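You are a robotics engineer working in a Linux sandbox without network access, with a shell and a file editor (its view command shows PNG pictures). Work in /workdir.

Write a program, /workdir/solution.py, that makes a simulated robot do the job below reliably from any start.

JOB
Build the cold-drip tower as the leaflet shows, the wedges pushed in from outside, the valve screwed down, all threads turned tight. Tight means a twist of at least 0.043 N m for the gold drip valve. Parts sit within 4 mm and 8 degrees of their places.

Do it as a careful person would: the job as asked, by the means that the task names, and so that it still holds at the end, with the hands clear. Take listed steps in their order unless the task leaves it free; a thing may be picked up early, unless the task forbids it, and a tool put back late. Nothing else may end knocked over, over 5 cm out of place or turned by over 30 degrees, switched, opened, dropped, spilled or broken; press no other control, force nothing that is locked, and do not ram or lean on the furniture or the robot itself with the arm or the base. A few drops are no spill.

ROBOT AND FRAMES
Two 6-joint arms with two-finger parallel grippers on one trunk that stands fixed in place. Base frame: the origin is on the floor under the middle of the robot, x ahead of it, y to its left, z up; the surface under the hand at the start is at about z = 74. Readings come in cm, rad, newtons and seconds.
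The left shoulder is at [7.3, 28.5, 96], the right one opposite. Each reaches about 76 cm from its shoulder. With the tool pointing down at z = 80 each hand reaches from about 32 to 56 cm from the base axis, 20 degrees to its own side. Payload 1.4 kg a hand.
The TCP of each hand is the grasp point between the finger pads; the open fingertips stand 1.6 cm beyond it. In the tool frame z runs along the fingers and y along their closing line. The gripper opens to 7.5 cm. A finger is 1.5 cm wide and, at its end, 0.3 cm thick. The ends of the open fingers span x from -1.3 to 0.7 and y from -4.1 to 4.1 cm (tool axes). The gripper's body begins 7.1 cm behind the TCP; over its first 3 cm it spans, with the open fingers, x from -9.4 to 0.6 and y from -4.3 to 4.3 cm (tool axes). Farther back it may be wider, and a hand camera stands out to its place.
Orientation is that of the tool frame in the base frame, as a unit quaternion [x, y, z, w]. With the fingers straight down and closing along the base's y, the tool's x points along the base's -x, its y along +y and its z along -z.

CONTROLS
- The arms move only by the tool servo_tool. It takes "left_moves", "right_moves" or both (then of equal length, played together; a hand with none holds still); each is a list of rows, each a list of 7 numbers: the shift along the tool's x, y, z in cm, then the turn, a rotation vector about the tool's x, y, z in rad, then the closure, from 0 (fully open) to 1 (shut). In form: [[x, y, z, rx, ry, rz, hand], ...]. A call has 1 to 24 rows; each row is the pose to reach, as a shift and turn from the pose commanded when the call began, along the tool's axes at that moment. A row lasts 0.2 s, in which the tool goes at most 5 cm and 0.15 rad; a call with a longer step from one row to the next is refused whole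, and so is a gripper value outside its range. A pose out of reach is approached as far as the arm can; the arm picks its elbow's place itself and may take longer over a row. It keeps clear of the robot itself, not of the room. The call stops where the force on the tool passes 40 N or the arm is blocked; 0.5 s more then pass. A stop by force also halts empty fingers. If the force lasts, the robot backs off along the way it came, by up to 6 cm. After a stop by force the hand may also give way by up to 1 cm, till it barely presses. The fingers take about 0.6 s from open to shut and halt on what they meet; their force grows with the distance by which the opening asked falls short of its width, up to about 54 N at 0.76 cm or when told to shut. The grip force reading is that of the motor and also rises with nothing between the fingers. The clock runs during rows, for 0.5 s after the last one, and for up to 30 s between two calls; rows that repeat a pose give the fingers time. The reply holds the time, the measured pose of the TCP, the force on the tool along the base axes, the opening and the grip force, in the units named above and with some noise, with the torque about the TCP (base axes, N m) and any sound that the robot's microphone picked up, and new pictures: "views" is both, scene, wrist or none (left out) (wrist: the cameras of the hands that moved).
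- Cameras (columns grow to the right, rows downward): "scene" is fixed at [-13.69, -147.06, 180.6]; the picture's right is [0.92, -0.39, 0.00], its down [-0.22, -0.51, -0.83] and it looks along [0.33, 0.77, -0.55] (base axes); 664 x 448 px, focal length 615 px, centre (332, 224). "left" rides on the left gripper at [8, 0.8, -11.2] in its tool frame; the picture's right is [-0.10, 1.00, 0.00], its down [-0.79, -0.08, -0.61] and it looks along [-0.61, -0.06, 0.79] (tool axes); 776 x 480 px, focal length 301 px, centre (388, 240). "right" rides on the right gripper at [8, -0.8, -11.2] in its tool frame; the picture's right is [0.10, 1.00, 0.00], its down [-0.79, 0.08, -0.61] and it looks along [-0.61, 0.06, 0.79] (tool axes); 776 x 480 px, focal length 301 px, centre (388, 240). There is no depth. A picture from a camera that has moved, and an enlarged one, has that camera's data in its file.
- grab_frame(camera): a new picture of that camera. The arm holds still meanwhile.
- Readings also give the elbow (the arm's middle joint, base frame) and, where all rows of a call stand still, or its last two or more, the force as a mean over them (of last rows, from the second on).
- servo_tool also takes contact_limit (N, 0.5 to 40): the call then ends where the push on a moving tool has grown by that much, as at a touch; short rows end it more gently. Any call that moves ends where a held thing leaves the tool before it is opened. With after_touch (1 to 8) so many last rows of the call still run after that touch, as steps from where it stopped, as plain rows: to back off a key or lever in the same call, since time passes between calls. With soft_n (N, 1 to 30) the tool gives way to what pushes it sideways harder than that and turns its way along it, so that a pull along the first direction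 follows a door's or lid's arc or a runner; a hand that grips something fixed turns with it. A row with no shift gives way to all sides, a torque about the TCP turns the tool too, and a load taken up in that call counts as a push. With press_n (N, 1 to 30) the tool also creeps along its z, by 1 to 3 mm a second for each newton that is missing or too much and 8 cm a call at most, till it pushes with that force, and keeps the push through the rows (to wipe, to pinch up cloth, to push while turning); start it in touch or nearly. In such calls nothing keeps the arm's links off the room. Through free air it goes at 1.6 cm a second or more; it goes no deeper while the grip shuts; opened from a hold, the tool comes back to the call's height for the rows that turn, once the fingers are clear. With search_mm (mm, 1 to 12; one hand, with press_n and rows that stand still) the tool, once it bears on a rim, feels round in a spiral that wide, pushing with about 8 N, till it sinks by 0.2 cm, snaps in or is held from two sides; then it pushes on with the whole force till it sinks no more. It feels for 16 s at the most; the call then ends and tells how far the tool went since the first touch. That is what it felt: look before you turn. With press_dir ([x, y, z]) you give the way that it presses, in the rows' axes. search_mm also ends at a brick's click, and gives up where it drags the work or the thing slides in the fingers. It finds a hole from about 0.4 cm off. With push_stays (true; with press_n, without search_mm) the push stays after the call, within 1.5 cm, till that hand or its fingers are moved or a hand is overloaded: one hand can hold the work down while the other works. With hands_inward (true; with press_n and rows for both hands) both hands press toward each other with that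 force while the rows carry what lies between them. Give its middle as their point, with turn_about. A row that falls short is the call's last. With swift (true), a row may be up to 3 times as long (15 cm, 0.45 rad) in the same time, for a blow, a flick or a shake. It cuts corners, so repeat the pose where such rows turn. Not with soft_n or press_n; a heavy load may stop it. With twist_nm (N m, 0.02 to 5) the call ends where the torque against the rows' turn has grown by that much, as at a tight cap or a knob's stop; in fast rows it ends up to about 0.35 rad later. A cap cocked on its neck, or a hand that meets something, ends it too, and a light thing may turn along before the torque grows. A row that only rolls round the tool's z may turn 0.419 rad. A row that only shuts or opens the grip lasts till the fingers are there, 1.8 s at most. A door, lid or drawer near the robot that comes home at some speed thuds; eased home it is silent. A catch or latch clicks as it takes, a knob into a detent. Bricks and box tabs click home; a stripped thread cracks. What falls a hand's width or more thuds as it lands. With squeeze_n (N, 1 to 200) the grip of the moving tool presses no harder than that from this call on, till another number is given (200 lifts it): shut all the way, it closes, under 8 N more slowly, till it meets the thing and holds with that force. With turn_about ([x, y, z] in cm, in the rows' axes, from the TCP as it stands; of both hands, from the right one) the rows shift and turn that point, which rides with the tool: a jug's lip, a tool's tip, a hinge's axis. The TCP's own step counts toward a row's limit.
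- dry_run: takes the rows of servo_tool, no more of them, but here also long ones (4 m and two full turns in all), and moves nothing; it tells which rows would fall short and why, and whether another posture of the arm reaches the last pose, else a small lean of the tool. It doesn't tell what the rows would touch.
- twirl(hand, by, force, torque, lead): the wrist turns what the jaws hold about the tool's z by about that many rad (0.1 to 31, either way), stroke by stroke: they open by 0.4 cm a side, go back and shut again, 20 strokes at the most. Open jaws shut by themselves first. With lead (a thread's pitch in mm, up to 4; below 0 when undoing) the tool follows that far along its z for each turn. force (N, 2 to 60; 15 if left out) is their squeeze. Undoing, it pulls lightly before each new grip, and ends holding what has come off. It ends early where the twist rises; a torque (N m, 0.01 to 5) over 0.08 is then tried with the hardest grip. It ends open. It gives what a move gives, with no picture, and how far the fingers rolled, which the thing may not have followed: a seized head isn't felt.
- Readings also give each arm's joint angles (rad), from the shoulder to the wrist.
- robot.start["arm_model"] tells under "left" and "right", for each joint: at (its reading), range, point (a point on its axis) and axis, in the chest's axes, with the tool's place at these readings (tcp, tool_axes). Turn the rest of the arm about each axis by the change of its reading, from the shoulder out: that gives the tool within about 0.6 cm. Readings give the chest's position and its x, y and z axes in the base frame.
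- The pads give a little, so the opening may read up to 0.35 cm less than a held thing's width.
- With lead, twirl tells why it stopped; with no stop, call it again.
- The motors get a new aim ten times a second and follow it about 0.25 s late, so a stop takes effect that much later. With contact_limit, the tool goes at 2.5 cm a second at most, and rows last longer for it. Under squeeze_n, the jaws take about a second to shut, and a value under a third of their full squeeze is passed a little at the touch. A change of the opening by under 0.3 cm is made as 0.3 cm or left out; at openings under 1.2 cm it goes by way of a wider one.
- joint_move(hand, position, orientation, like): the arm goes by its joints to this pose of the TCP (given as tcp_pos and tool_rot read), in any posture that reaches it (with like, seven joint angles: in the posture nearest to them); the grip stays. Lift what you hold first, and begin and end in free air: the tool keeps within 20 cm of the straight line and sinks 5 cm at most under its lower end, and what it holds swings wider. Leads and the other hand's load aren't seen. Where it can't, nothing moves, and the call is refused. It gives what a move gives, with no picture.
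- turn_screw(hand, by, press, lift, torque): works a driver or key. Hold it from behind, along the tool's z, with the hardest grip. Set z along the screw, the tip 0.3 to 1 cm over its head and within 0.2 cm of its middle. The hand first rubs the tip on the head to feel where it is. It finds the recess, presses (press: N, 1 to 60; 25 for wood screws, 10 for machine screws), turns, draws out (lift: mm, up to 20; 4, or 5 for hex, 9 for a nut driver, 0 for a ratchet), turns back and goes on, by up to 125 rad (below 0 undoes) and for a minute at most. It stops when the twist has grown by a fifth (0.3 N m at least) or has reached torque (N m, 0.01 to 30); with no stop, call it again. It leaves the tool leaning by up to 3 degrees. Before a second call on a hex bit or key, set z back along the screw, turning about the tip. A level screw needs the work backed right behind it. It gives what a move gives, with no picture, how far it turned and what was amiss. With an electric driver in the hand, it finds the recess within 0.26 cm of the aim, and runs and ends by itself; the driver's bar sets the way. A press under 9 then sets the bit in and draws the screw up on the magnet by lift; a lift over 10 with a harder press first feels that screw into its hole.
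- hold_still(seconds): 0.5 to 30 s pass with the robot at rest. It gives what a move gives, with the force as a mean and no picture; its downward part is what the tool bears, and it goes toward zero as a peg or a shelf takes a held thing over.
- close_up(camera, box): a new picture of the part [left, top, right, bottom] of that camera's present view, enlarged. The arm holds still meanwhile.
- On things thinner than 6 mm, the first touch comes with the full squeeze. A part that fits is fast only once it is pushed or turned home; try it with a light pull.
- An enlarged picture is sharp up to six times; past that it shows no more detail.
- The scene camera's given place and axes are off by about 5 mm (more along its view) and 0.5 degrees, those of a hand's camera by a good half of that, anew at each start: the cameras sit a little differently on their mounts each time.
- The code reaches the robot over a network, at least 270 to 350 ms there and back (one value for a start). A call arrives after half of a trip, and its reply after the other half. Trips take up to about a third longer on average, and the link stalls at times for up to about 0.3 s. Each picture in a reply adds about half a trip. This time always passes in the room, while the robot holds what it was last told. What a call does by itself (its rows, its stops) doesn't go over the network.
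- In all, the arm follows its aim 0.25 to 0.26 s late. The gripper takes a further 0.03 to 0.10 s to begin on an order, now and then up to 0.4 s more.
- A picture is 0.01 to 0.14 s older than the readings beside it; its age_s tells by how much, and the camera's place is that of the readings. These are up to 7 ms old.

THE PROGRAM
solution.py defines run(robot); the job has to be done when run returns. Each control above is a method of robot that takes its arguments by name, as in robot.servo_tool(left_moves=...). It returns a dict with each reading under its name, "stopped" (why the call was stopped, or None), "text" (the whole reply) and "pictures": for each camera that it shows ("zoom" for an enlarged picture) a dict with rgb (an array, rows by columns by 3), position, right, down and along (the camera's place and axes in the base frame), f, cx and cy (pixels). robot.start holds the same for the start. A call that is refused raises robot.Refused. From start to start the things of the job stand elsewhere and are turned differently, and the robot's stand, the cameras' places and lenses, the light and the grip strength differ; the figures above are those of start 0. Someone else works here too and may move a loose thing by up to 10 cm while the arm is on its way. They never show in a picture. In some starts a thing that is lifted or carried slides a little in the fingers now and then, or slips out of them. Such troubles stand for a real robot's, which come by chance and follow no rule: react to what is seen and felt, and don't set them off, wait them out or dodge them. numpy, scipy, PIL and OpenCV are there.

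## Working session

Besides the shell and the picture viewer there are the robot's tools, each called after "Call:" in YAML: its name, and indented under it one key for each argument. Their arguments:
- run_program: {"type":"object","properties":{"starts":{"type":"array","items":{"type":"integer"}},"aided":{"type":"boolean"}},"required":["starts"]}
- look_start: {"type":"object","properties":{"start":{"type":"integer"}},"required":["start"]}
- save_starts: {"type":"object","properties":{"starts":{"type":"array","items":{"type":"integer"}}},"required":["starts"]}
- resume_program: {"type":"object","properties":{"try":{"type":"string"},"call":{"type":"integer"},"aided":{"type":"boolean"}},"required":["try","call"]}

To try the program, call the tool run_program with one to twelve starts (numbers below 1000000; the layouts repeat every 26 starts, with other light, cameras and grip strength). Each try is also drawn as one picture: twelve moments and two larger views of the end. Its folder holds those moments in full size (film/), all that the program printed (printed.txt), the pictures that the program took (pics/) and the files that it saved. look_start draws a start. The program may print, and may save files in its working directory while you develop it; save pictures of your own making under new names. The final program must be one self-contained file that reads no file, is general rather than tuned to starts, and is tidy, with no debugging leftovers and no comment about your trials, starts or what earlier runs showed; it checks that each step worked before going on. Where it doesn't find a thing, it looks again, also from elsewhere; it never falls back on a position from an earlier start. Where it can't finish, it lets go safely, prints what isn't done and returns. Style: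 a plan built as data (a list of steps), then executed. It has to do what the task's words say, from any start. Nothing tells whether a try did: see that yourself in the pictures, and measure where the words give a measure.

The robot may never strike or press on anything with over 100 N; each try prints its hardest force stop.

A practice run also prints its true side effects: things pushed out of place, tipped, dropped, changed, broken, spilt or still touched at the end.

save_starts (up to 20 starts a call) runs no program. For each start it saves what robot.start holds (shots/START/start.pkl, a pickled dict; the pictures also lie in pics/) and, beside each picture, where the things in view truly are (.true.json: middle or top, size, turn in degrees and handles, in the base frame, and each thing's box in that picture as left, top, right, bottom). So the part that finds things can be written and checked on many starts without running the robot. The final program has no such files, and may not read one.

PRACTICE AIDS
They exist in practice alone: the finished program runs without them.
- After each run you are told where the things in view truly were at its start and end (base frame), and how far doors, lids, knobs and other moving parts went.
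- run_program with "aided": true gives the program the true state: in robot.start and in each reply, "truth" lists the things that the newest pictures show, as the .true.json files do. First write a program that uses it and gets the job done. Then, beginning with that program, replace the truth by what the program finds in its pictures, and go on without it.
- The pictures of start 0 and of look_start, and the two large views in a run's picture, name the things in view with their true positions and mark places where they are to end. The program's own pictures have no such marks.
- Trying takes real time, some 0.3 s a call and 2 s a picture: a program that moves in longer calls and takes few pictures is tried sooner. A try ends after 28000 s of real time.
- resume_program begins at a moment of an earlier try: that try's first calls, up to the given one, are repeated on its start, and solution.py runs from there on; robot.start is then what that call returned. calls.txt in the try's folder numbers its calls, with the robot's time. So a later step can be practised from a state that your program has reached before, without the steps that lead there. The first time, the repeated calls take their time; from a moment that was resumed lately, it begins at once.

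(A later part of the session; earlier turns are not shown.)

```bash
cd /workdir && cat src/90_plan.py src/75_jobs.py
```

```text
# ---------------------------------------------------------------- the plan

Step = namedtuple('Step', 'name action arguments needed', defaults=((), True))
PLAN = [
    Step('look over the table', survey),
    Step('draw in what is out of reach', gather, needed=False),
    Step('choose the site', choose_site),
    Step('set the base', set_base),
    *[Step(name, fit_part, (name,)) for name in list(SEATS)[:10]],
    Step('first wedge', fit_part, ('first wedge',)),
    Step('press the first wedge home', press_wedge, ('first wedge',)),
    Step('second wedge', fit_part, ('second wedge',)),
    Step('press the second wedge home', press_wedge, ('second wedge',)),
    *[Step(name, fit_part, (name,)) for name in ('blue glass', 'lid', 'valve')],
    Step('screw the valve down', screw_down),
    Step('see to the first wedge', see_to_wedge, ('first wedge',)),
    Step('see to the second wedge', see_to_wedge, ('second wedge',)),
]
ATTEMPTS = 7


def recover(world):
    """Brings the hands into a state from which a step can begin anew, and notes the poses at which it went wrong."""
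    for arm in world.arms:
        arm.snags.append(arm.pose)
        if arm.slipped:
            mend_hold(arm)
        back_away(arm, least=0 if arm.held else 8)
    find_lost(world)


def carry_out(world, step):
    """Tries a step until it has worked; tells whether it has."""
    for arm in world.arms:
        arm.snags.clear()
    for world.attempt in range(ATTEMPTS):
        try:
            if world.attempt:
                recover(world)
            step.action(world, *step.arguments)
            return True
        except (Trouble, world.robot.Refused, ValueError, IndexError) as trouble:
            print(f'{step.name}: {trouble}')
    return False


def clear_hand(world, arm):
    """Sets down what a hand holds and takes it away from the work."""
    if arm.held:
        put_down(arm)
    back_away(arm)
    park(arm)


def run(robot):
    world = World(robot)
    done = sum(1 for _ in itertools.takewhile(lambda step: carry_out(world, step) or not step.needed, PLAN))
    for arm in sorted(world.arms, key=lambda arm: not arm.held):
        carry_out(world, Step(f'clear the {arm.side} hand', clear_hand, (arm,)))
    if done < len(PLAN):
        print('Not done:', ', '.join(step.name for step in PLAN[done:]))


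# ---------------------------------------------------------------- the steps

def loose_parts(world, kind):
    """The parts of a kind that are not in their places; looks for them if none is known."""
    for attempt in range(3):
        parts = [thing for thing in world.all(kind) if thing not in world.placed.values()]
        if parts:
            return [thing for thing in parts if thing.certain] or [max(parts, key=lambda thing: thing.credit)]
        look_again(world, kind, attempt)
    raise Trouble(f'the {kind} is not to be seen')


def stopovers(world, thing):
    """Free seats for a thing on the part of the table that things were seen on, the handiest first."""
    things = obstacles(world, thing)
    spots = sorted(itertools.product(range(28, 62, 3), range(-54, 55, 3)),
                   key=lambda spot: np.hypot(spot[0] - 36, abs(spot[1]) - 15) + 25 * (spot[0] % 2 or spot[1] % 2))
    yaws = np.arange(0, 360 / KINDS[thing.kind].turns, 30) * DEG if KINDS[thing.kind].turns else [0.0]
    seats = (on_table(thing.kind, x, y, yaw) for x, y in spots for yaw in yaws)
    return (seat for seat in seats if world.within(carry(seat.local, thing.shape.corners), -1.0)
            and room_at(thing.shape, seat.local, things) > 2.5)


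def plan_move(world, thing, seat):
    """The best first move toward a seat, and where it leads: to that seat, or to a stopover for a new grasp."""
    things = obstacles(world, thing)
    taking = [taking_costs(arm, thing, thing.pose, things) for arm in world.arms]
    giving = [giving_costs(arm, seat, world.poses(), things) for arm in world.arms]
    move = best_move(world.arms, thing.kind, taking, giving)
    best, least = (move.cost, move, seat), np.min(taking) + np.min(giving) + STOPOVER_COST
    for stopover in itertools.islice(stopovers(world, thing), 80 * (thing.kind != 'upright')):
        if best[0] < least + 2 or least > 3 * TOO_COSTLY:
            break
        there = [taking_costs(arm, thing, stopover.local, things) for arm in world.arms]
        move = best_move(world.arms, thing.kind, taking, there)
        cost = move.cost + best_move(world.arms, thing.kind, there, giving).cost + STOPOVER_COST
        best = min(best, (cost, move, stopover), key=lambda option: option[0])
    return best


def put_down(arm):
    """Sets what an arm holds on a free spot of the table."""
    world, thing = arm.world, arm.held
    hold, things = arm.hold._replace(tool=inverse(thing.local)), obstacles(world, thing)
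    seats = list(itertools.islice(stopovers(world, thing), 0, 200, 1 if thing.shape.round else 3))
    tips = [carry(seat.local @ hold.tool, both_fingers(FINGER_PAD, arm.opening))[:, 2].min() for seat in seats]
    seats = [seat._replace(local=shifted(seat.local, max(TABLE + 0.2 - tip, 0) * Z)) for seat, tip in zip(seats, tips)]
    costs = [giving_costs(arm, seat, {}, things, [hold]).min() + 0.02 * rank for rank, seat in enumerate(seats)]
    if not seats:
        raise Trouble(f'there is no room for the {thing.kind} on the table')
    place(arm, seats[np.argmin(costs)])


def free_hands(world, kind):
    """Sets down whatever the hands hold that is not of a kind."""
    for arm in world.arms:
        if arm.held and arm.held.kind != kind:
            put_down(arm)


def fetch(world, seat):
    """Picks up a part for a seat; tells the arm, and the seat or the stopover to which it is to bring the part."""
    thing, (cost, move, goal) = min(((thing, plan_move(world, thing, seat)) for thing in loose_parts(world, seat.kind)),
                                    key=lambda option: option[1][0])
    if cost > OUT_OF_REACH and draw_in(world, thing, obstacles(world, thing)):
        cost, move, goal = plan_move(world, thing, seat)
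    if cost > 3 * TOO_COSTLY:
        raise Trouble(f'no hand can bring the {seat.kind} to its place')
    pick(thing, move)
    return move.arm, goal


def bring(world, seat):
    """Brings a part of the seat's kind into the seat."""
    free_hands(world, seat.kind)
    for _ in range(4):
        arm, goal = next(((arm, seat) for arm in world.arms if arm.held), None) or fetch(world, seat)
        try:
            place(arm, goal)
            if goal is seat:
                return
        except Awkward:
            put_down(arm)
    raise Trouble(f'the {seat.kind} cannot be taken in a way that suits its place')


def fit_part(world, name):
    bring(world, SEATS[name])


def put_aside(world, thing, giving):
    """Moves a part to a free spot away from the tower's site, from which it can later go on to its seat."""
    free_hands(world, None)
    things, tower = obstacles(world, thing), {Standin('base', SHAPES['base']): world.site}
    draw_in(world, thing, things)
    taking, options = [taking_costs(arm, thing, thing.pose, things) for arm in world.arms], []
    seats = (seat for seat in stopovers(world, thing) if room_at(thing.shape, seat.local, tower) >= 6)
    for seat in itertools.islice(seats, 100):
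        there = [taking_costs(arm, thing, seat.local, things) for arm in world.arms]
        move, nearness = best_move(world.arms, thing.kind, taking, there), 20 / np.linalg.norm((seat.local - world.site)[:2, 3])
        options.append((move.cost + move_cost(world.arms, thing.kind, there, giving) + nearness ** 2, move, seat))
    if not options:
        raise Trouble(f'there is no room for the {thing.kind} on the table')
    _, move, seat = min(options, key=lambda option: option[0])
    if move.cost > 3 * TOO_COSTLY:
        raise Trouble(f'no hand can put the {thing.kind} aside')
    pick(thing, move)
    place(move.arm, seat)


def gather(world):
    """Draws in the parts that lie too far out, or too close to the robot, to be taken."""
    for thing in list(world.things):
        draw_in(world, thing, {}, TOO_COSTLY / 2)


def choose_site(world):
    """Settles where the hands can best build the tower; that may be where the base is."""
    base, = loose_parts(world, 'base')
    loose = obstacles(world, base)
    clearing = clearing_costs(world, loose)
    least, world.site = rehearse(world, base.pose, loose, clearing).cost - STOPOVER_COST, base.pose
    for count, site in enumerate(itertools.islice(sites(world, loose), 50)):
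        if count > 15 and least < 33:
            break
        cost = rehearse(world, site, loose, clearing, least).cost
        if cost < least:
            least, world.site = cost, site


def set_base(world):
    """Clears the site and puts the base there."""
    free_hands(world, 'base')
    base, = loose_parts(world, 'base')
    loose = obstacles(world, base)
    rehearsal = rehearse(world, world.site, loose, clearing_costs(world, loose))
    for thing in rehearsal.aside:
        put_aside(world, thing, rehearsal.giving[thing.kind])
    turned = abs(wrap(yaw_of(world.site) - yaw_of(base.pose), np.pi))
    if base.parent or turned > 0.05 or np.linalg.norm(difference(world.site, base.pose)[:2]) > 0.5:
        bring(world, on_table('base', *world.site[:2, 3], yaw_of(world.site)))
    world.placed['base'], = loose_parts(world, 'base')
```

Call:
run_program:
  starts: [20,21,22,23,24,63,46,47,48,49,50,51]

```text
start 20: the program ran to its end; ended at 2300 s after 1364 calls; force stops 0; side effects: none; picture: runs/043_start20/film.png
truly, at the start (base frame, cm): walnut tower base middle [54.6, -6.6, 75.0], turned -32.0 degrees; walnut upright middle [55.7, 36.9, 86.3], turned -100.0 degrees; bamboo wedge middle [37.8, -4.0, 74.9], turned 117.0 degrees; walnut upright middle [54.2, 28.0, 86.3], turned -100.0 degrees; bamboo wedge middle [62.2, -24.9, 74.9], turned -10.0 degrees; short walnut shelf middle [30.8, 35.4, 75.3], turned -124.0 degrees; long walnut shelf middle [41.8, 9.4, 74.6], turned -3.0 degrees; gold drip dish middle [30.3, -18.3, 74.7], turned -151.0 degrees; small glass carafe middle [40.0, -44.4, 77.1], turned -178.0 degrees; white carafe collar middle [31.7, -8.5, 74.9], turned -177.0 degrees; short brewing glass middle [40.4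, -24.0, 76.6], turned -169.0 degrees; steel tea basket middle [39.7, -33.9, 76.3], turned 38.0 degrees; white drip spreader middle [63.8, -34.9, 75.0], turned -168.0 degrees; tall blue water glass middle [53.6, -21.0, 77.7], turned -90.0 degrees; round walnut lid middle [49.7, -30.9, 74.8], turned -110.0 degrees; gold drip valve middle [32.3, -26.6, 74.8], turned -139.0 degrees
truly, at the end (base frame, cm): walnut tower base middle [34.6, -6.0, 75.0], turned 20.0 degrees; walnut upright middle [41.3, -3.5, 86.3], turned -160.0 degrees; bamboo wedge middle [27.4, -8.6, 97.1], turned -160.0 degrees; walnut upright middle [27.8, -8.5, 86.3], turned -159.0 degrees; bamboo wedge middle [41.7, -3.3, 97.1], turned 20.0 degrees; short walnut shelf middle [34.5, -5.9, 86.2], turned -160.0 degrees; long walnut shelf middle [34.6, -6.0, 95.6], turned 20.0 degrees; gold drip dish middle [34.5, -6.1, 76.2], turned 50.0 degrees; small glass carafe middle [34.4, -6.0, 79.0], turned 169.0 degrees; short brewing glass middle [34.5, -6.0, 86.9], turned 11.0 degrees; steel tea basket middle [34.5, -5.9, 88.1], turned 119.0 degrees; white drip spreader middle [34.5, -5.9, 90.8], turned -117.0 degrees; tall blue water glass middle [34.4, -6.0, 97.4], turned 159.0 degrees; round walnut lid middle [34.5, -6.1, 101.3], turned -123.0 degrees; gold drip valve middle [34.4, -6.0, 99.6], turned 113.0 degrees; beech shelf rest middle [38.4, 25.7, 74.6], turned -102.0 degrees
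carafe: the carafe has slipped
second wedge: the wedge is not where it was

start 21: the program ran to its end; ended at 1060 s after 645 calls; force stops 0; side effects: none; picture: runs/043_start21/film.png
truly, at the start (base frame, cm): walnut tower base middle [33.1, -5.6, 75.0], turned 161.0 degrees; walnut upright middle [45.6, 24.0, 86.3], turned -84.0 degrees; bamboo wedge middle [19.8, 11.4, 74.9], turned -60.0 degrees; walnut upright middle [46.5, 15.0, 86.3], turned -84.0 degrees; bamboo wedge middle [37.6, -23.2, 74.9], turned -104.0 degrees; short walnut shelf middle [21.6, 30.8, 75.4], turned -124.0 degrees; long walnut shelf middle [34.7, 23.9, 75.8], turned -90.0 degrees; gold drip dish middle [24.5, -48.1, 74.7], turned -180.0 degrees; small glass carafe middle [28.0, -22.4, 77.1], turned -137.0 degrees; white carafe collar middle [29.1, -38.2, 74.9], turned -65.0 degrees; short brewing glass middle [19.1, -39.8, 76.6], turned -98.0 degrees; steel tea basket middle [49.9, -5.2, 76.3], turned -169.0 degrees; white drip spreader middle [47.1, -19.7, 75.0], turned 128.0 degrees; tall blue water glass middle [42.2, -33.0, 77.7], turned 77.0 degrees; round walnut lid middle [51.2, -30.3, 74.8], turned 179.0 degrees; gold drip valve middle [24.3, -33.1, 74.8], turned -160.0 degrees
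truly, at the end (base frame, cm): walnut tower base middle [33.6, -9.2, 75.0], turned 60.0 degrees; walnut upright middle [29.9, -15.5, 86.3], turned -120.0 degrees; walnut upright middle [37.1, -3.0, 86.3], turned -120.0 degrees; bamboo wedge middle [37.6, -23.2, 74.9], turned -104.0 degrees; long walnut shelf middle [34.7, 23.9, 75.8], turned -90.0 degrees; gold drip dish middle [33.5, -9.3, 76.2], turned 61.0 degrees; small glass carafe middle [33.5, -9.4, 79.0], turned 104.0 degrees; white carafe collar middle [33.6, -9.3, 82.1], turned 174.0 degrees; short brewing glass middle [19.1, -39.8, 76.6], turned -98.0 degrees; steel tea basket middle [49.9, -5.2, 76.3], turned -169.0 degrees; white drip spreader middle [47.1, -19.7, 75.0], turned 128.0 degrees; tall blue water glass middle [42.2, -33.0, 77.7], turned 77.0 degrees; round walnut lid middle [51.2, -30.3, 74.8], turned 179.0 degrees; gold drip valve middle [24.3, -33.1, 74.8], turned -160.0 degrees; beech valve rest middle [43.6, -44.0, 78.1], turned -90.0 degrees; beech shelf rest middle [28.6, 22.1, 74.6], turned -95.0 degrees
short shelf: no hand can bring the short shelf to its place
short shelf: no hand can bring the short shelf to its place
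short shelf: no hand can bring the short shelf to its place
short shelf: no hand can bring the short shelf to its place
short shelf: no hand can bring the short shelf to its place
short shelf: no hand can bring the short shelf to its place
short shelf: no hand can bring the short shelf to its place
Not done: short shelf, brewing glass, basket, spreader, long shelf, first wedge, press the first wedge home, second wedge, press the second wedge home, blue glass, lid, valve, screw the valve down, see to the first wedge, see to the second wedge

start 22: the program ran to its end; ended at 2368 s after 1457 calls; force stops 0; side effects: none; picture: runs/043_start22/film.png
truly, at the start (base frame, cm): walnut tower base middle [51.2, 4.3, 75.0], turned -92.0 degrees; walnut upright middle [65.7, 36.8, 86.3], turned -114.0 degrees; bamboo wedge middle [37.1, 20.9, 74.9], turned -36.0 degrees; walnut upright middle [62.0, 28.6, 86.3], turned -114.0 degrees; bamboo wedge middle [38.8, 6.3, 74.9], turned 144.0 degrees; short walnut shelf middle [36.5, 33.9, 75.8], turned 94.0 degrees; long walnut shelf middle [48.8, 33.5, 75.8], turned -80.0 degrees; gold drip dish middle [40.9, -45.1, 74.7], turned -34.0 degrees; small glass carafe middle [48.2, -14.4, 77.1], turned -89.0 degrees; white carafe collar middle [41.1, -31.2, 74.9], turned 168.0 degrees; short brewing glass middle [63.0, -0.5, 76.6], turned 53.0 degrees; steel tea basket middle [80.3, -17.4, 76.3], turned -144.0 degrees; white drip spreader middle [39.9, -5.4, 75.0], turned -90.0 degrees; tall blue water glass middle [64.8, 15.9, 77.7], turned 24.0 degrees; round walnut lid middle [66.6, -44.5, 74.8], turned -97.0 degrees; gold drip valve middle [50.3, -33.8, 74.8], turned 141.0 degrees
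truly, at the end (base frame, cm): walnut tower base middle [37.4, -4.8, 75.0], turned -90.0 degrees; walnut upright middle [37.5, 2.4, 86.3], turned -90.0 degrees; bamboo wedge middle [37.3, -12.5, 97.1], turned -91.0 degrees; walnut upright middle [37.4, -12.0, 86.3], turned -90.0 degrees; bamboo wedge middle [37.4, 2.8, 97.1], turned 89.0 degrees; short walnut shelf middle [37.4, -4.8, 86.2], turned 90.0 degrees; long walnut shelf middle [37.4, -4.8, 95.6], turned -91.0 degrees; gold drip dish middle [37.3, -4.9, 76.2], turned 71.0 degrees; small glass carafe middle [37.4, -5.0, 79.0], turned -179.0 degrees; short brewing glass middle [37.4, -4.7, 86.9], turned 22.0 degrees; steel tea basket middle [37.5, -4.7, 88.1], turned -70.0 degrees; white drip spreader middle [37.6, -4.7, 90.8], turned -120.0 degrees; tall blue water glass middle [37.3, -4.8, 97.4], turned -173.0 degrees; round walnut lid middle [37.3, -4.8, 101.3], turned 151.0 degrees; gold drip valve middle [37.3, -4.8, 99.6], turned 81.0 degrees; beech shelf rest middle [44.3, 32.7, 74.6], turned -80.0 degrees
set the base: the valve has been moved
carafe: the collar has been moved
lid: the lid has slipped

start 23: the program ran to its end; ended at 2518 s after 1432 calls; force stops 0; side effects: none; picture: runs/043_start23/film.png
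truly, at the start (base frame, cm): walnut tower base middle [46.4, -2.0, 75.0], turned 159.0 degrees; walnut upright middle [56.9, 32.7, 86.3], turned -98.0 degrees; bamboo wedge middle [31.3, 8.0, 74.9], turned 72.0 degrees; walnut upright middle [55.6, 23.8, 86.3], turned -98.0 degrees; bamboo wedge middle [28.0, -11.4, 74.9], turned 32.0 degrees; short walnut shelf middle [29.0, 30.2, 75.6], turned -84.0 degrees; long walnut shelf middle [40.5, 25.4, 75.8], turned -81.0 degrees; gold drip dish middle [27.2, -23.9, 74.7], turned 108.0 degrees; small glass carafe middle [31.6, -40.2, 77.1], turned -2.0 degrees; white carafe collar middle [24.2, -46.3, 74.9], turned -75.0 degrees; short brewing glass middle [35.6, -20.6, 76.6], turned 82.0 degrees; steel tea basket middle [50.4, -17.1, 76.3], turned -116.0 degrees; white drip spreader middle [41.0, -52.8, 75.0], turned 79.0 degrees; tall blue water glass middle [56.4, -36.0, 77.7], turned -157.0 degrees; round walnut lid middle [46.5, -31.4, 74.8], turned -55.0 degrees; gold drip valve middle [28.8, -32.6, 74.8], turned 64.0 degrees
truly, at the end (base frame, cm): walnut tower base middle [33.4, -4.3, 75.0], turned 60.0 degrees; walnut upright middle [37.0, 2.0, 86.3], turned -120.0 degrees; bamboo wedge middle [37.2, 2.4, 97.1], turned 61.0 degrees; walnut upright middle [29.8, -10.5, 86.3], turned -120.0 degrees; short walnut shelf middle [33.4, -4.2, 86.2], turned -120.0 degrees; long walnut shelf middle [33.4, -4.2, 95.6], turned -120.0 degrees; gold drip dish middle [33.3, -4.3, 76.2], turned 166.0 degrees; small glass carafe middle [33.2, -4.3, 79.0], turned -106.0 degrees; white carafe collar middle [33.1, -4.3, 82.1], turned -164.0 degrees; short brewing glass middle [33.4, -4.1, 86.9], turned -53.0 degrees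; steel tea basket middle [33.3, -4.1, 88.1], turned -66.0 degrees; white drip spreader middle [33.2, -4.2, 90.8], turned 169.0 degrees; tall blue water glass middle [33.3, -4.2, 97.4], turned 162.0 degrees; beech valve rest middle [48.6, -44.0, 78.1], turned -90.0 degrees; beech shelf rest middle [36.0, 24.8, 74.6], turned -82.0 degrees
short shelf: the short shelf is not where it was

start 24: the program ran to its end; ended at 2605 s after 1590 calls; force stops 0; side effects: none; picture: runs/043_start24/film.png
truly, at the start (base frame, cm): walnut tower base middle [49.0, -7.6, 75.0], turned -93.0 degrees; walnut upright middle [44.7, 31.0, 86.3], turned -88.0 degrees; bamboo wedge middle [21.8, 15.2, 74.9], turned 163.0 degrees; walnut upright middle [44.9, 22.0, 86.3], turned -88.0 degrees; bamboo wedge middle [28.5, -4.1, 74.9], turned -70.0 degrees; short walnut shelf middle [19.1, 32.9, 75.5], turned -87.0 degrees; long walnut shelf middle [29.2, 29.5, 75.8], turned -87.0 degrees; gold drip dish middle [33.7, -16.5, 74.7], turned -49.0 degrees; small glass carafe middle [20.3, -42.1, 77.1], turned -151.0 degrees; white carafe collar middle [20.4, -7.4, 74.9], turned 19.0 degrees; short brewing glass middle [21.5, -22.9, 76.6], turned 110.0 degrees; steel tea basket middle [57.8, -26.3, 76.3], turned 55.0 degrees; white drip spreader middle [44.8, -46.1, 75.0], turned -84.0 degrees; tall blue water glass middle [35.7, -28.5, 77.7], turned 108.0 degrees; round walnut lid middle [36.4, -1.3, 74.8], turned 149.0 degrees; gold drip valve middle [34.2, -44.9, 74.8], turned 120.0 degrees
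truly, at the end (base frame, cm): walnut tower base middle [30.7, 8.8, 75.0], turned 29.0 degrees; walnut upright middle [24.4, 5.3, 86.3], turned -151.0 degrees; bamboo wedge middle [37.4, 12.6, 97.1], turned 30.0 degrees; walnut upright middle [36.9, 12.4, 86.3], turned -151.0 degrees; bamboo wedge middle [23.9, 5.1, 97.1], turned -151.0 degrees; short walnut shelf middle [30.6, 8.8, 86.2], turned 29.0 degrees; long walnut shelf middle [30.7, 8.9, 95.6], turned 29.0 degrees; gold drip dish middle [30.6, 8.8, 76.2], turned -95.0 degrees; small glass carafe middle [30.5, 8.7, 79.0], turned 132.0 degrees; white carafe collar middle [30.4, 8.6, 82.1], turned -43.0 degrees; short brewing glass middle [30.7, 8.9, 86.9], turned 19.0 degrees; steel tea basket middle [30.8, 9.0, 88.1], turned 84.0 degrees; white drip spreader middle [30.7, 8.9, 90.8], turned -100.0 degrees; tall blue water glass middle [30.6, 8.9, 97.4], turned 72.0 degrees; round walnut lid middle [30.6, 8.9, 101.3], turned -52.0 degrees; gold drip valve middle [30.6, 8.9, 99.6], turned 117.0 degrees
set the base: the lid has been moved
set the base: the base is not where it was
set the base: the base has slipped

start 63: the program ran to its end; ended at 2506 s after 1668 calls; force stops 0; side effects: none; picture: runs/043_start63/film.png
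truly, at the start (base frame, cm): walnut tower base middle [61.3, -2.2, 75.0], turned -88.0 degrees; walnut upright middle [57.6, 31.3, 86.3], turned -82.0 degrees; bamboo wedge middle [30.7, -7.1, 74.9], turned 131.0 degrees; walnut upright middle [58.8, 22.4, 86.3], turned -82.0 degrees; bamboo wedge middle [54.5, -33.7, 74.9], turned -75.0 degrees; short walnut shelf middle [34.1, 18.6, 75.6], turned -115.0 degrees; long walnut shelf middle [47.6, 20.0, 75.8], turned -90.0 degrees; gold drip dish middle [43.3, -27.7, 74.7], turned -107.0 degrees; small glass carafe middle [60.9, -52.8, 77.1], turned -131.0 degrees; white carafe collar middle [39.0, -52.6, 74.9], turned 70.0 degrees; short brewing glass middle [56.5, -25.8, 76.6], turned -138.0 degrees; steel tea basket middle [48.6, -12.1, 76.3], turned -150.0 degrees; white drip spreader middle [48.2, -44.3, 75.0], turned 13.0 degrees; tall blue water glass middle [67.3, -42.7, 77.7], turned 46.0 degrees; round walnut lid middle [80.0, -28.3, 74.8], turned -97.0 degrees; gold drip valve middle [29.7, -41.3, 74.8], turned -148.0 degrees
truly, at the end (base frame, cm): walnut tower base middle [37.0, -5.6, 75.0], turned -120.0 degrees; walnut upright middle [33.3, -11.8, 86.3], turned -121.0 degrees; bamboo wedge middle [40.8, 1.0, 97.1], turned 59.0 degrees; walnut upright middle [40.6, 0.6, 86.3], turned -121.0 degrees; bamboo wedge middle [33.1, -12.1, 97.1], turned -122.0 degrees; short walnut shelf middle [37.0, -5.6, 86.2], turned -121.0 degrees; long walnut shelf middle [37.0, -5.6, 95.6], turned 59.0 degrees; gold drip dish middle [36.9, -5.7, 76.2], turned -32.0 degrees; small glass carafe middle [36.8, -5.8, 79.0], turned -177.0 degrees; short brewing glass middle [37.0, -5.5, 86.9], turned 116.0 degrees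; steel tea basket middle [37.1, -5.5, 88.1], turned 180.0 degrees; white drip spreader middle [37.2, -5.5, 90.8], turned 102.0 degrees; tall blue water glass middle [36.9, -5.5, 97.4], turned -22.0 degrees; round walnut lid middle [36.9, -5.6, 101.3], turned 158.0 degrees; gold drip valve middle [36.9, -5.5, 99.6], turned 103.0 degrees
draw in what is out of reach: the spreader has been moved
dish: the collar has been moved
basket: the valve has been moved
spreader: the wedge has been moved

start 46: the program ran to its end; ended at 205 s after 98 calls; force stops 0; side effects: none; picture: runs/043_start46/film.png
truly, at the start (base frame, cm): walnut tower base middle [54.6, -6.6, 75.0], turned -32.0 degrees; walnut upright middle [55.7, 36.9, 86.3], turned -100.0 degrees; bamboo wedge middle [37.8, -4.0, 74.9], turned 117.0 degrees; walnut upright middle [54.2, 28.0, 86.3], turned -100.0 degrees; bamboo wedge middle [62.2, -24.9, 74.9], turned -10.0 degrees; short walnut shelf middle [30.8, 35.4, 75.3], turned -124.0 degrees; long walnut shelf middle [41.8, 9.4, 74.6], turned -3.0 degrees; gold drip dish middle [30.3, -18.3, 74.7], turned -151.0 degrees; small glass carafe middle [40.0, -44.4, 77.1], turned -178.0 degrees; white carafe collar middle [31.7, -8.5, 74.9], turned -177.0 degrees; short brewing glass middle [40.4, -24.0, 76.6], turned -169.0 degrees; steel tea basket middle [39.7, -33.9, 76.3], turned 38.0 degrees; white drip spreader middle [63.8, -34.9, 75.0], turned -168.0 degrees; tall blue water glass middle [53.6, -21.0, 77.7], turned -90.0 degrees; round walnut lid middle [49.7, -30.9, 74.8], turned -110.0 degrees; gold drip valve middle [32.3, -26.6, 74.8], turned -139.0 degrees
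truly, at the end (base frame, cm): walnut tower base middle [54.6, -6.6, 75.0], turned -32.0 degrees; walnut upright middle [55.7, 36.9, 86.3], turned -100.0 degrees; bamboo wedge middle [37.8, -4.0, 74.9], turned 117.0 degrees; walnut upright middle [54.2, 28.0, 86.3], turned -100.0 degrees; bamboo wedge middle [62.2, -24.9, 74.9], turned -10.0 degrees; short walnut shelf middle [30.8, 35.4, 75.3], turned -124.0 degrees; long walnut shelf middle [41.8, 9.4, 74.6], turned -3.0 degrees; gold drip dish middle [30.3, -18.3, 74.7], turned -151.0 degrees; small glass carafe middle [40.0, -44.4, 77.1], turned -178.0 degrees; white carafe collar middle [31.7, -8.5, 74.9], turned -177.0 degrees; short brewing glass middle [40.4, -24.0, 76.6], turned -169.0 degrees; steel tea basket middle [39.7, -33.9, 76.3], turned 38.0 degrees; white drip spreader middle [63.8, -34.9, 75.0], turned -168.0 degrees; tall blue water glass middle [53.6, -21.0, 77.7], turned -90.0 degrees; round walnut lid middle [49.7, -30.9, 74.8], turned -110.0 degrees; gold drip valve middle [32.3, -26.6, 74.8], turned -139.0 degrees
set the base: there is no room for the long shelf on the table
set the base: there is no room for the long shelf on the table
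set the base: there is no room for the long shelf on the table
set the base: there is no room for the long shelf on the table
set the base: there is no room for the long shelf on the table
set the base: there is no room for the long shelf on the table
set the base: there is no room for the long shelf on the table
Not done: set the base, first upright, second upright, dish, carafe, collar, short shelf, brewing glass, basket, spreader, long shelf, first wedge, press the first wedge home, second wedge, press the second wedge home, blue glass, lid, valve, screw the valve down, see to the first wedge, see to the second wedge

start 47: the program ran to its end; ended at 999 s after 650 calls; force stops 0; side effects: none; picture: runs/043_start47/film.png
truly, at the start (base frame, cm): walnut tower base middle [33.1, -5.6, 75.0], turned 161.0 degrees; walnut upright middle [45.6, 24.0, 86.3], turned -84.0 degrees; bamboo wedge middle [19.8, 11.4, 74.9], turned -60.0 degrees; walnut upright middle [46.5, 15.0, 86.3], turned -84.0 degrees; bamboo wedge middle [37.6, -23.2, 74.9], turned -104.0 degrees; short walnut shelf middle [21.6, 30.8, 75.4], turned -124.0 degrees; long walnut shelf middle [34.7, 23.9, 75.8], turned -90.0 degrees; gold drip dish middle [24.5, -48.1, 74.7], turned -180.0 degrees; small glass carafe middle [28.0, -22.4, 77.1], turned -137.0 degrees; white carafe collar middle [29.1, -38.2, 74.9], turned -65.0 degrees; short brewing glass middle [19.1, -39.8, 76.6], turned -98.0 degrees; steel tea basket middle [49.9, -5.2, 76.3], turned -169.0 degrees; white drip spreader middle [47.1, -19.7, 75.0], turned 128.0 degrees; tall blue water glass middle [42.2, -33.0, 77.7], turned 77.0 degrees; round walnut lid middle [51.2, -30.3, 74.8], turned 179.0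 degrees; gold drip valve middle [24.3, -33.1, 74.8], turned -160.0 degrees
truly, at the end (base frame, cm): walnut tower base middle [33.0, -7.8, 75.0], turned 60.0 degrees; walnut upright middle [29.3, -14.0, 86.3], turned -120.0 degrees; walnut upright middle [36.5, -1.6, 86.3], turned -120.0 degrees; bamboo wedge middle [37.6, -23.2, 74.9], turned -104.0 degrees; long walnut shelf middle [34.7, 23.9, 75.8], turned -90.0 degrees; gold drip dish middle [32.9, -7.8, 76.2], turned 136.0 degrees; small glass carafe middle [32.8, -7.9, 79.0], turned 105.0 degrees; white carafe collar middle [32.8, -7.9, 82.1], turned 143.0 degrees; short brewing glass middle [19.1, -39.8, 76.6], turned -98.0 degrees; steel tea basket middle [49.9, -5.2, 76.3], turned -169.0 degrees; white drip spreader middle [47.1, -19.7, 75.0], turned 128.0 degrees; tall blue water glass middle [42.2, -33.0, 77.7], turned 77.0 degrees; round walnut lid middle [51.2, -30.3, 74.8], turned 179.0 degrees; gold drip valve middle [24.3, -33.1, 74.8], turned -160.0 degrees; beech valve rest middle [43.6, -44.0, 78.1], turned -90.0 degrees; beech shelf rest middle [28.6, 22.1, 74.6], turned -95.0 degrees
collar: the lid has been moved
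short shelf: no hand can bring the short shelf to its place
short shelf: no hand can bring the short shelf to its place
short shelf: no hand can bring the short shelf to its place
short shelf: no hand can bring the short shelf to its place
short shelf: no hand can bring the short shelf to its place
short shelf: no hand can bring the short shelf to its place
short shelf: no hand can bring the short shelf to its place
Not done: short shelf, brewing glass, basket, spreader, long shelf, first wedge, press the first wedge home, second wedge, press the second wedge home, blue glass, lid, valve, screw the valve down, see to the first wedge, see to the second wedge

start 48: the program ran to its end; ended at 2598 s after 1284 calls; force stops 0; side effects: none; picture: runs/043_start48/film.png
truly, at the start (base frame, cm): walnut tower base middle [51.2, 4.3, 75.0], turned -92.0 degrees; walnut upright middle [65.7, 36.8, 86.3], turned -114.0 degrees; bamboo wedge middle [37.1, 20.9, 74.9], turned -36.0 degrees; walnut upright middle [62.0, 28.6, 86.3], turned -114.0 degrees; bamboo wedge middle [38.8, 6.3, 74.9], turned 144.0 degrees; short walnut shelf middle [36.5, 33.9, 75.8], turned 94.0 degrees; long walnut shelf middle [48.8, 33.5, 75.8], turned -80.0 degrees; gold drip dish middle [40.9, -45.1, 74.7], turned -34.0 degrees; small glass carafe middle [48.2, -14.4, 77.1], turned -89.0 degrees; white carafe collar middle [41.1, -31.2, 74.9], turned 168.0 degrees; short brewing glass middle [63.0, -0.5, 76.6], turned 53.0 degrees; steel tea basket middle [80.3, -17.4, 76.3], turned -144.0 degrees; white drip spreader middle [39.9, -5.4, 75.0], turned -90.0 degrees; tall blue water glass middle [64.8, 15.9, 77.7], turned 24.0 degrees; round walnut lid middle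 [66.6, -44.5, 74.8], turned -97.0 degrees; gold drip valve middle [50.3, -33.8, 74.8], turned 141.0 degrees
truly, at the end (base frame, cm): walnut tower base middle [39.0, 10.1, 75.0], turned -90.0 degrees; walnut upright middle [68.7, 45.5, 86.3], turned -144.0 degrees; bamboo wedge middle [57.0, -23.8, 74.9], turned -28.0 degrees; walnut upright middle [62.3, 40.8, 86.3], turned -144.0 degrees; bamboo wedge middle [56.8, 23.4, 74.9], turned 91.0 degrees; short walnut shelf middle [36.5, 33.9, 75.8], turned 94.0 degrees; long walnut shelf middle [48.8, 33.5, 75.8], turned -80.0 degrees; gold drip dish middle [40.9, -45.1, 74.7], turned -34.0 degrees; small glass carafe middle [48.2, -14.4, 77.1], turned -89.0 degrees; white carafe collar middle [41.1, -31.2, 74.9], turned 168.0 degrees; short brewing glass middle [63.0, -0.5, 76.6], turned 53.0 degrees; steel tea basket middle [80.3, -17.4, 76.3], turned -144.0 degrees; white drip spreader middle [57.1, -41.9, 75.0], turned -23.0 degrees; tall blue water glass middle [64.8, 15.9, 77.7], turned 24.0 degrees; round walnut lid middle [66.6, -44.5, 74.8], turned -97.0 degrees; gold drip valve middle [50.3, -33.8, 74.8], turned 141.0 degrees
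set the base: the spreader does not go into its place
set the base: the brewing glass has been moved
first upright: the upright is not to be seen
first upright: the upright is not to be seen
first upright: the upright is not to be seen
first upright: the upright is not to be seen
first upright: the upright is not to be seen
first upright: the upright is not to be seen
first upright: the upright is not to be seen
Not done: first upright, second upright, dish, carafe, collar, short shelf, brewing glass, basket, spreader, long shelf, first wedge, press the first wedge home, second wedge, press the second wedge home, blue glass, lid, valve, screw the valve down, see to the first wedge, see to the second wedge

start 49: the program ran to its end; ended at 2878 s after 1965 calls; force stops 0; side effects: none; picture: runs/043_start49/film.png
truly, at the start (base frame, cm): walnut tower base middle [46.4, -2.0, 75.0], turned 159.0 degrees; walnut upright middle [56.9, 32.7, 86.3], turned -98.0 degrees; bamboo wedge middle [31.3, 8.0, 74.9], turned 72.0 degrees; walnut upright middle [55.6, 23.8, 86.3], turned -98.0 degrees; bamboo wedge middle [28.0, -11.4, 74.9], turned 32.0 degrees; short walnut shelf middle [29.0, 30.2, 75.6], turned -84.0 degrees; long walnut shelf middle [40.5, 25.4, 75.8], turned -81.0 degrees; gold drip dish middle [27.2, -23.9, 74.7], turned 108.0 degrees; small glass carafe middle [31.6, -40.2, 77.1], turned -2.0 degrees; white carafe collar middle [24.2, -46.3, 74.9], turned -75.0 degrees; short brewing glass middle [35.6, -20.6, 76.6], turned 82.0 degrees; steel tea basket middle [50.4, -17.1, 76.3], turned -116.0 degrees; white drip spreader middle [41.0, -52.8, 75.0], turned 79.0 degrees; tall blue water glass middle [56.4, -36.0, 77.7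], turned -157.0 degrees; round walnut lid middle [46.5, -31.4, 74.8], turned -55.0 degrees; gold drip valve middle [28.8, -32.6, 74.8], turned 64.0 degrees
truly, at the end (base frame, cm): walnut tower base middle [32.2, -9.2, 75.0], turned 75.0 degrees; walnut upright middle [34.1, -2.3, 86.3], turned -106.0 degrees; bamboo wedge middle [34.3, -1.8, 97.1], turned 74.0 degrees; walnut upright middle [30.2, -16.2, 86.3], turned -106.0 degrees; bamboo wedge middle [30.1, -16.7, 97.1], turned -106.0 degrees; short walnut shelf middle [32.2, -9.2, 86.2], turned -106.0 degrees; long walnut shelf middle [32.2, -9.2, 95.6], turned -106.0 degrees; gold drip dish middle [32.1, -9.3, 76.2], turned 3.0 degrees; small glass carafe middle [32.1, -9.2, 79.0], turned -92.0 degrees; tall blue water glass middle [32.1, -9.2, 97.4], turned 158.0 degrees; round walnut lid middle [32.2, -9.2, 101.3], turned -55.0 degrees; gold drip valve middle [32.1, -9.2, 99.6], turned 121.0 degrees; beech valve rest middle [48.6, -44.0, 78.1], turned -90.0 degrees; beech shelf rest middle [36.0, 24.7, 74.6], turned -81.0 degrees
set the base: the collar has been moved
dish: the valve has been moved
short shelf: the short shelf does not go into its place

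start 50: the program ran to its end; ended at 2792 s after 1723 calls; force stops 0; side effects: none; picture: runs/043_start50/film.png
truly, at the start (base frame, cm): walnut tower base middle [49.0, -7.6, 75.0], turned -93.0 degrees; walnut upright middle [44.7, 31.0, 86.3], turned -88.0 degrees; bamboo wedge middle [21.8, 15.2, 74.9], turned 163.0 degrees; walnut upright middle [44.9, 22.0, 86.3], turned -88.0 degrees; bamboo wedge middle [28.5, -4.1, 74.9], turned -70.0 degrees; short walnut shelf middle [19.1, 32.9, 75.5], turned -87.0 degrees; long walnut shelf middle [29.2, 29.5, 75.8], turned -87.0 degrees; gold drip dish middle [33.7, -16.5, 74.7], turned -49.0 degrees; small glass carafe middle [20.3, -42.1, 77.1], turned -151.0 degrees; white carafe collar middle [20.4, -7.4, 74.9], turned 19.0 degrees; short brewing glass middle [21.5, -22.9, 76.6], turned 110.0 degrees; steel tea basket middle [57.8, -26.3, 76.3], turned 55.0 degrees; white drip spreader middle [44.8, -46.1, 75.0], turned -84.0 degrees; tall blue water glass middle [35.7, -28.5, 77.7], turned 108.0 degrees; round walnut lid middle [36.4, -1.3, 74.8], turned 149.0 degrees; gold drip valve middle [34.2, -44.9, 74.8], turned 120.0 degrees
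truly, at the end (base frame, cm): walnut tower base middle [31.4, 9.1, 75.0], turned 31.0 degrees; walnut upright middle [25.2, 5.5, 86.3], turned -150.0 degrees; bamboo wedge middle [24.7, 5.2, 97.1], turned -150.0 degrees; walnut upright middle [37.6, 12.7, 86.3], turned -150.0 degrees; bamboo wedge middle [38.1, 13.0, 97.1], turned 30.0 degrees; short walnut shelf middle [31.4, 9.1, 86.2], turned 30.0 degrees; long walnut shelf middle [31.4, 9.1, 95.6], turned 30.0 degrees; tall blue water glass middle [31.4, 9.2, 97.4], turned -28.0 degrees; round walnut lid middle [31.4, 9.2, 101.3], turned -148.0 degrees; gold drip valve middle [31.4, 9.2, 99.6], turned 21.0 degrees; beech shelf rest middle [28.1, 30.2, 74.6], turned -87.0 degrees; beech valve rest middle [43.6, -39.0, 78.1], turned -90.0 degrees; beech upright rest middle [44.8, 26.5, 75.0], turned -89.0 degrees
set the base: the stand has been moved
set the base: the brewing glass has been moved
collar: the fingers do not get to the collar

start 51: the program ran to its end; ended at 3175 s after 1476 calls; force stops 0; side effects: none; picture: runs/043_start51/film.png
truly, at the start (base frame, cm): walnut tower base middle [56.7, -0.6, 75.0], turned -87.0 degrees; walnut upright middle [71.9, 24.9, 86.3], turned -120.0 degrees; bamboo wedge middle [26.0, -31.3, 74.9], turned -32.0 degrees; walnut upright middle [67.5, 17.0, 86.3], turned -120.0 degrees; bamboo wedge middle [24.9, 9.7, 74.9], turned -98.0 degrees; short walnut shelf middle [32.5, 10.4, 75.8], turned 85.0 degrees; long walnut shelf middle [39.6, 2.3, 75.8], turned 77.0 degrees; gold drip dish middle [35.9, -40.7, 74.7], turned -72.0 degrees; small glass carafe middle [33.1, -31.8, 77.1], turned -7.0 degrees; white carafe collar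 middle [37.2, -13.8, 74.9], turned -93.0 degrees; short brewing glass middle [44.1, -53.4, 76.6], turned -83.0 degrees; steel tea basket middle [54.6, -29.0, 76.3], turned -22.0 degrees; white drip spreader middle [54.5, -41.3, 75.0], turned 82.0 degrees; tall blue water glass middle [45.9, -19.7, 77.7], turned 2.0 degrees; round walnut lid middle [44.2, -62.7, 74.8], turned -6.0 degrees; gold drip valve middle [60.8, -54.6, 74.8], turned -23.0 degrees
truly, at the end (base frame, cm): walnut tower base middle [34.0, -18.1, 75.0], turned -1.0 degrees; walnut upright middle [26.8, -18.0, 86.3], turned 179.0 degrees; bamboo wedge middle [26.0, -31.3, 74.9], turned -32.0 degrees; walnut upright middle [52.2, 15.6, 75.7], turned -178.0 degrees; bamboo wedge middle [24.9, 9.7, 74.9], turned -98.0 degrees; short walnut shelf middle [32.5, 10.4, 75.8], turned 85.0 degrees; long walnut shelf middle [39.6, 2.2, 75.8], turned 77.0 degrees; gold drip dish middle [35.9, -40.7, 74.7], turned -72.0 degrees; small glass carafe middle [33.1, -31.8, 77.1], turned -7.0 degrees; white carafe collar middle [43.0, -45.0, 74.9], turned 71.0 degrees; short brewing glass middle [44.1, -53.4, 76.6], turned -83.0 degrees; steel tea basket middle [54.6, -29.0, 76.3], turned -22.0 degrees; white drip spreader middle [54.5, -41.3, 75.0], turned 82.0 degrees; tall blue water glass middle [28.0, -54.1, 77.7], turned -118.0 degrees; round walnut lid middle [44.2, -62.7, 74.8], turned -6.0 degrees; gold drip valve middle [60.8, -54.6, 74.8], turned -23.0 degrees
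set the base: the carafe has been moved
set the base: the base is not where it was
first upright: the wedge has been moved
first upright: the upright is not to be seen in the fingers
first upright: the upright is not to be seen in the fingers
first upright: the upright is not to be seen in the fingers
first upright: the upright is not to be seen in the fingers
first upright: the upright has been moved
second upright: the upright is not to be seen
second upright: the upright is not to be seen
second upright: the upright is not to be seen
second upright: the upright is not to be seen
second upright: the upright is not to be seen
second upright: the upright is not to be seen
second upright: the upright is not to be seen
Not done: second upright, dish, carafe, collar, short shelf, brewing glass, basket, spreader, long shelf, first wedge, press the first wedge home, second wedge, press the second wedge home, blue glass, lid, valve, screw the valve down, see to the first wedge, see to the second wedge
```

```bash
cd /workdir
for s in 21 46 48 51 23; do echo == $s; grep -E "TROUBLE|ERROR|DRAG|dragged|!!" runs/043_start$s/log.txt | cut -c1-200 | head -12; done; cat exp/h.py | head -120
```

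```text
== 21
 628 1001.3 TROUBLE no hand can bring the short shelf to its place
 632 1013.8 TROUBLE no hand can bring the short shelf to its place
 635 1023.5 TROUBLE no hand can bring the short shelf to its place
 637 1029.7 TROUBLE no hand can bring the short shelf to its place
 637 1029.7 TROUBLE no hand can bring the short shelf to its place
 637 1029.7 TROUBLE no hand can bring the short shelf to its place
 637 1029.7 TROUBLE no hand can bring the short shelf to its place
== 46
  88  134.2 TROUBLE there is no room for the long shelf on the table
  90  148.0 TROUBLE there is no room for the long shelf on the table
  91  157.9 TROUBLE there is no room for the long shelf on the table
  91  157.9 TROUBLE there is no room for the long shelf on the table
  91  157.9 TROUBLE there is no room for the long shelf on the table
  91  157.9 TROUBLE there is no room for the long shelf on the table
  91  157.9 TROUBLE there is no room for the long shelf on the table
== 48
 283  438.9 DRAG spreader left [40.81 -5.16 75.  ] tool z [-0.25 -0.58 -0.77] shift [0.  7.8 0. ]
 308  497.6   dragged to [39.62 -4.24 75.01] -0.0
 308  497.6 DRAG spreader left [39.62 -4.24 75.01] tool z [-0.25 -0.58 -0.77] shift [0.  7.8 0. ]
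 330  549.0   dragged to [38.63 -1.56 75.  ] -0.0
 330  549.0 DRAG spreader left [38.63 -1.56 75.  ] tool z [-0.17 -0.5  -0.85] shift [-2.33  2.33  0.  ]
 353  597.8   dragged to [36.3   0.22 75.  ] 0.0
 543  892.0 TROUBLE the spreader does not go into its place
 609 1026.0 TROUBLE the brewing glass has been moved
 746 1303.2 TROUBLE the upright is not to be seen
 834 1513.7 TROUBLE the upright is not to be seen
 922 1726.2 TROUBLE the upright is not to be seen
1011 1939.6 TROUBLE the upright is not to be seen
== 51
 194  315.4 TROUBLE the carafe has been moved
 290  451.3 TROUBLE the base is not where it was
 360  579.0 TROUBLE the wedge has been moved
 483  755.8 TROUBLE the upright is not to be seen in the fingers
 510  803.2 TROUBLE the upright is not to be seen in the fingers
 539  854.3 TROUBLE the upright is not to be seen in the fingers
 567  903.9 TROUBLE the upright is not to be seen in the fingers
 571  916.5 TROUBLE the upright cannot go into its place as it is held
 577  924.4 TROUBLE the upright has been moved
 616 1007.3 TROUBLE the upright cannot go into its place as it is held
 757 1316.2 TROUBLE the upright is not to be seen
 874 1622.0 TROUBLE the upright is not to be seen
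== 23
 555  943.5 TROUBLE the short shelf is not where it was


# ---- development harness
import pickle,os,time,glob,io,traceback
class _P(pickle.Pickler):
    def persistent_id(s,o):
        if isinstance(o,type) and globals().get(o.__name__) is o: return ('c',o.__name__)
        if isinstance(o,Shape):
            for k,v in SHAPES.items():
                if v is o: return ('s',k)
        if o is _S.get('robot'): return ('r','')
class _U(pickle.Unpickler):
    def persistent_load(s,p): return globals()[p[1]] if p[0]=='c' else SHAPES[p[1]] if p[0]=='s' else _S.get('robot')
_S={'robot':object(),'n':0,'t':0.0,'truth':{}}
def load_world(f):
    w=_U(open(f,'rb')).load()
    for a in w.arms:
        a.__dict__.pop('friction',None)
        if not hasattr(a,'drag'): a.drag=Arm.DRAG.copy()
        a.push=0.0;a.snags=[]
        for k,v in dict(gripped=a.opening,taken_at=None,slipped=False).items(): a.__dict__.setdefault(k,v)
        t=a.tool
        if len(t.errors)<len(Tool.MEANS):
            k=t.part.stop;C=np.insert(np.insert(w.belief.covariance,[k]*6,0,0),[k]*6,0,1);C[k:k+6,k:k+6]=np.diag(Tool.DEVIATIONS[4]**2);w.belief.covariance=C
            for n in w.belief.nodes: n.part=slice(n.part.start+6*(n.part.start>=k),n.part.stop+6*(n.part.stop>=k))
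            t.errors=np.vstack([t.errors,np.zeros(6)]);t.causes=np.vstack([t.causes,np.ones(6)])
    w.random=np.random.default_rng(0);w.attempt=0;w.__dict__.setdefault('fallen',set())
    for t in w.things:
        t.__dict__.setdefault('certain',True);t.__dict__.setdefault('credit',1.0);t.__dict__.setdefault('slot',next((SEATS[k].local for k in UPRIGHTS if getattr(w,"placed",{}).get(k) is t),None))
    if getattr(w,'area',None) is None and len(w.things)>8: w.area=np.percentile(np.vstack([carry(t.pose,t.shape.hull)[:,:2] for t in w.things if t.kind!='leaflet']),(0,100),axis=0)
    return w
def note(*a):
    if 'log' in _S: print('%4d %6.1f'%(_S['n'],_S['t']),*[np.round(x,2) if isinstance(x,(np.ndarray,float)) else x for x in a],file=_S['log'],flush=True)
def snapshot(world,tag):
    world.call('hold_still',seconds=0.5);_P(open('w_%04d_%s_%.1f.pkl'%(_S['n'],tag.replace(' ','-'),_S['t']),'wb')).dump(world);note('SNAP',tag,'cpu %.0f'%time.process_time())
def _wrap(owner,name):
    def deco(f):
        old=globals()[name] if owner is None else getattr(owner,name);new=lambda *a,**k:f(old,*a,**k)
        if owner is None: globals()[name]=new
        else: setattr(owner,name,new)
    return deco
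@_wrap(World,'call')
def _(old,w,control,**k):
    _S['n']+=1;r=old(w,control,**k);_S['t']=r.get('time',_S['t']);_S['reply']=r if 'left_force' in r else _S.get('reply')
    if 'obs' in _S and 'left_force' in r: pickle.dump(('call',_S['n'],control,{x:y for x,y in k.items() if 'moves' not in x},{x:y for x,y in r.items() if x not in('pictures','text','truth')},[a.aim for a in w.arms],[a.pose for a in w.arms]),_S['obs'])
    if r.get('stopped') or r.get('sound'): note('!!',control,r.get('stopped'),r.get('sound'))
    if r.get('truth') and r.get('pictures'): _S['T']=r['truth']['things'] if isinstance(r['truth'],dict) and 'things' in r['truth'] else r['truth']
    if 'obs' in _S and r.get('truth') and r.get('pictures'): pickle.dump(('truth',_S['n'],r['truth']),_S['obs'])
    return r
@_wrap(World,'view')
def _(old,w,camera,picture):
    v=old(w,camera,picture);v.n=_S['n']
    if 'obs' in _S: pickle.dump(('view',v.n,camera.name,cv2.imencode('.png',v.mask)[1],v.balls.astype(np.float32)),_S['obs'])
    return v
@_wrap(World,'fit')
def _(old,w,view,shape,where,cov,ignored=None):
    r=old(w,view,shape,where,cov,ignored);_S['fit']=r[0];_S['cov']=cov;return r
@_wrap(World,'observe')
def _(old,w,view,thing,*a,**k):
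    b=thing.pose;cam=view.source.pose;sol=[(t.kind,t.pose.astype(np.float32)) for t in w.things if t is not thing];r=old(w,view,thing,*a,**k);f=_S['fit']
    if 'obs' in _S: pickle.dump(('obs',view.n,thing.kind,None if r is None else bool(r>=a[1]),cam,b,tuple(f),_S['cov'],sol),_S['obs']);_S['obs'].flush()
    return r
@_wrap(Trouble,'__init__')
def _(old,e,*a):
    old(e,*a);note('TROUBLE',*a)
@_wrap(None,'carry_out')
def _(old,w,step):
    def act(*a):
        try: step.action(*a)
        except Trouble: raise
        except Exception: note('ERROR',traceback.format_exc()[-900:]);raise
    note('STEP',step.name);r=old(w,step._replace(action=act))
    w.dev_done=getattr(w,'dev_done',[])+[step.name]*bool(r);snapshot(w,step.name);return r
def run(robot,_run=run,_World=World):
    global PLAN
    _S.update(robot=robot,log=open('log.txt','w'),obs=open('obs.pkl','wb'),t=robot.start['time']);np.set_printoptions(suppress=True,linewidth=200)
    if 'ONLY' in globals(): PLAN=[s for i,s in enumerate(PLAN) if i in ONLY]
    if robot.start['time']>0:
        F=glob.glob(os.getcwd()+'/../*_start%s/w_*.pkl'%os.getcwd().split('_start')[1].split('_')[0]);F=[f for f in F if abs(float(f[:-4].split('_')[-1])-robot.start['time'])<0.3 and ('FROM' not in globals() or FROM in f)]
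        f=sorted(F)[-1];w=load_world(f);_S['n']=int(os.path.basename(f)[2:6]);note('RESUME',f)
        for a in w.arms: a.read(robot.start)
        PLAN=[s for s in PLAN if s.name not in w.dev_done]
        World.__new__=lambda cls,*a:w;World.__init__=lambda *a:None
    try: _run(robot)
    except Exception:
        note(traceback.format_exc());print("EXC")
@_wrap(None,'steer')
def _(old,arm,frame,goal,look,tol,tries,free=True):
    def look2():
        look();e=difference(goal(),frame.pose);r=_S.get('reply') or {}
        note('  steer',arm.side[0],getattr(frame,'kind','tool'),'z%.2f'%(frame.pose[2,3]-74),np.round(e[:3]*10,1),np.round(e[3:]*1000).astype(int),'x%.1f'%np.abs(tol@e).max(),'F',r.get(arm.side+'_force'),'w',arm.opening,_S.pop('seen',''))
    return old(arm,frame,goal,look2,tol,tries,free)
@_wrap(World,'observe')
def _(old,w,view,thing,*a,**k):
    r=old(w,view,thing,*a,**k);_S['seen']=(_S.get('seen','')+' %s:%s%s'%(view.source.name[0],thing.kind[:3],'-' if r is None else '%d%s'%(_S['fit'].support*100,'' if r>=a[1] else '!')))[-70:];return r
@_wrap(None,'pick')
def _(old,thing,move):
    note('PICK',thing.kind,move.arm.side,'cost',move.cost,'tilt %.0f'%(np.arccos(-move.grasp.tool[2,2])/DEG),thing.middle);old(thing,move);note('  held',difference(thing.local,inverse(move.grasp.tool))*[10,10,10,1e3,1e3,1e3],'w',move.arm.opening)
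@_wrap(Seating,'approach')
def _(old,s):
    note('PLACE',s.seat.name);old(s);note('  cams',[c.pose[:3,3].round().tolist() for c in s.cameras])
@_wrap(Seating,'check')
def _(old,s,short):
    try: old(s,short)
    finally: note('  check',np.round(difference(s.goal(0),s.thing.pose)*[10,10,10,1e3,1e3,1e3],1),_S.pop('seen','')[-30:])
@_wrap(Seating,'drop_through')
def _(old,s,gate,*a):
    r=old(s,gate,*a);note('  DROP',s.seat.kind,r,'gate',gate,'out',s.out(),np.round(difference(s.goal(s.out()),s.thing.pose)[:2]*10,1),_S.pop('seen','')[-40:]);return r
@_wrap(Arm,'circle')
def _(old,a,c,angle,*b,**k):
    p=a.pose;angle=old(a,c,angle,*b,**k);r=_S['reply'];w=a.world;e=difference(a.pose,about(c,Z*angle)@p)
    T={t['name'].split()[-1]:(t['yaw'],t['centre'][2]) for t in _S.get('T',[]) if t['name'] in('gold drip valve','tall blue water glass','round walnut lid')}
    note('  circle %.0f'%(angle/DEG),(e[:3]*10).round(1),(e[3:]*1000).round(),'F',r[a.side+'_force'],r[a.side+'_torque'],'w',a.opening,'out %.3f'%((inverse(w.placed['lid'].pose)@w.placed['valve'].pose)[2,3]+5.18),T if angle<0 else '');return angle
@_wrap(None,'drag')
def _(old,thing,arm,tool,shift):
    note('DRAG',thing.kind,arm.side,thing.middle,'tool z',tool[:3,2],'shift',shift);old(thing,arm,tool,shift);note('  dragged to',thing.middle,yaw_of(thing.pose)/DEG)
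@_wrap(World,'search_with')
def _(old,w,camera):
    old(w,camera);note('  searched',camera.name,camera.pose[:3,3].round(),'missing',w.missing(),'unsure',[(t.kind,t.middle[:2].round().tolist()) for t in w.things if not t.certain] if len(w.missing())<7 else '')
```

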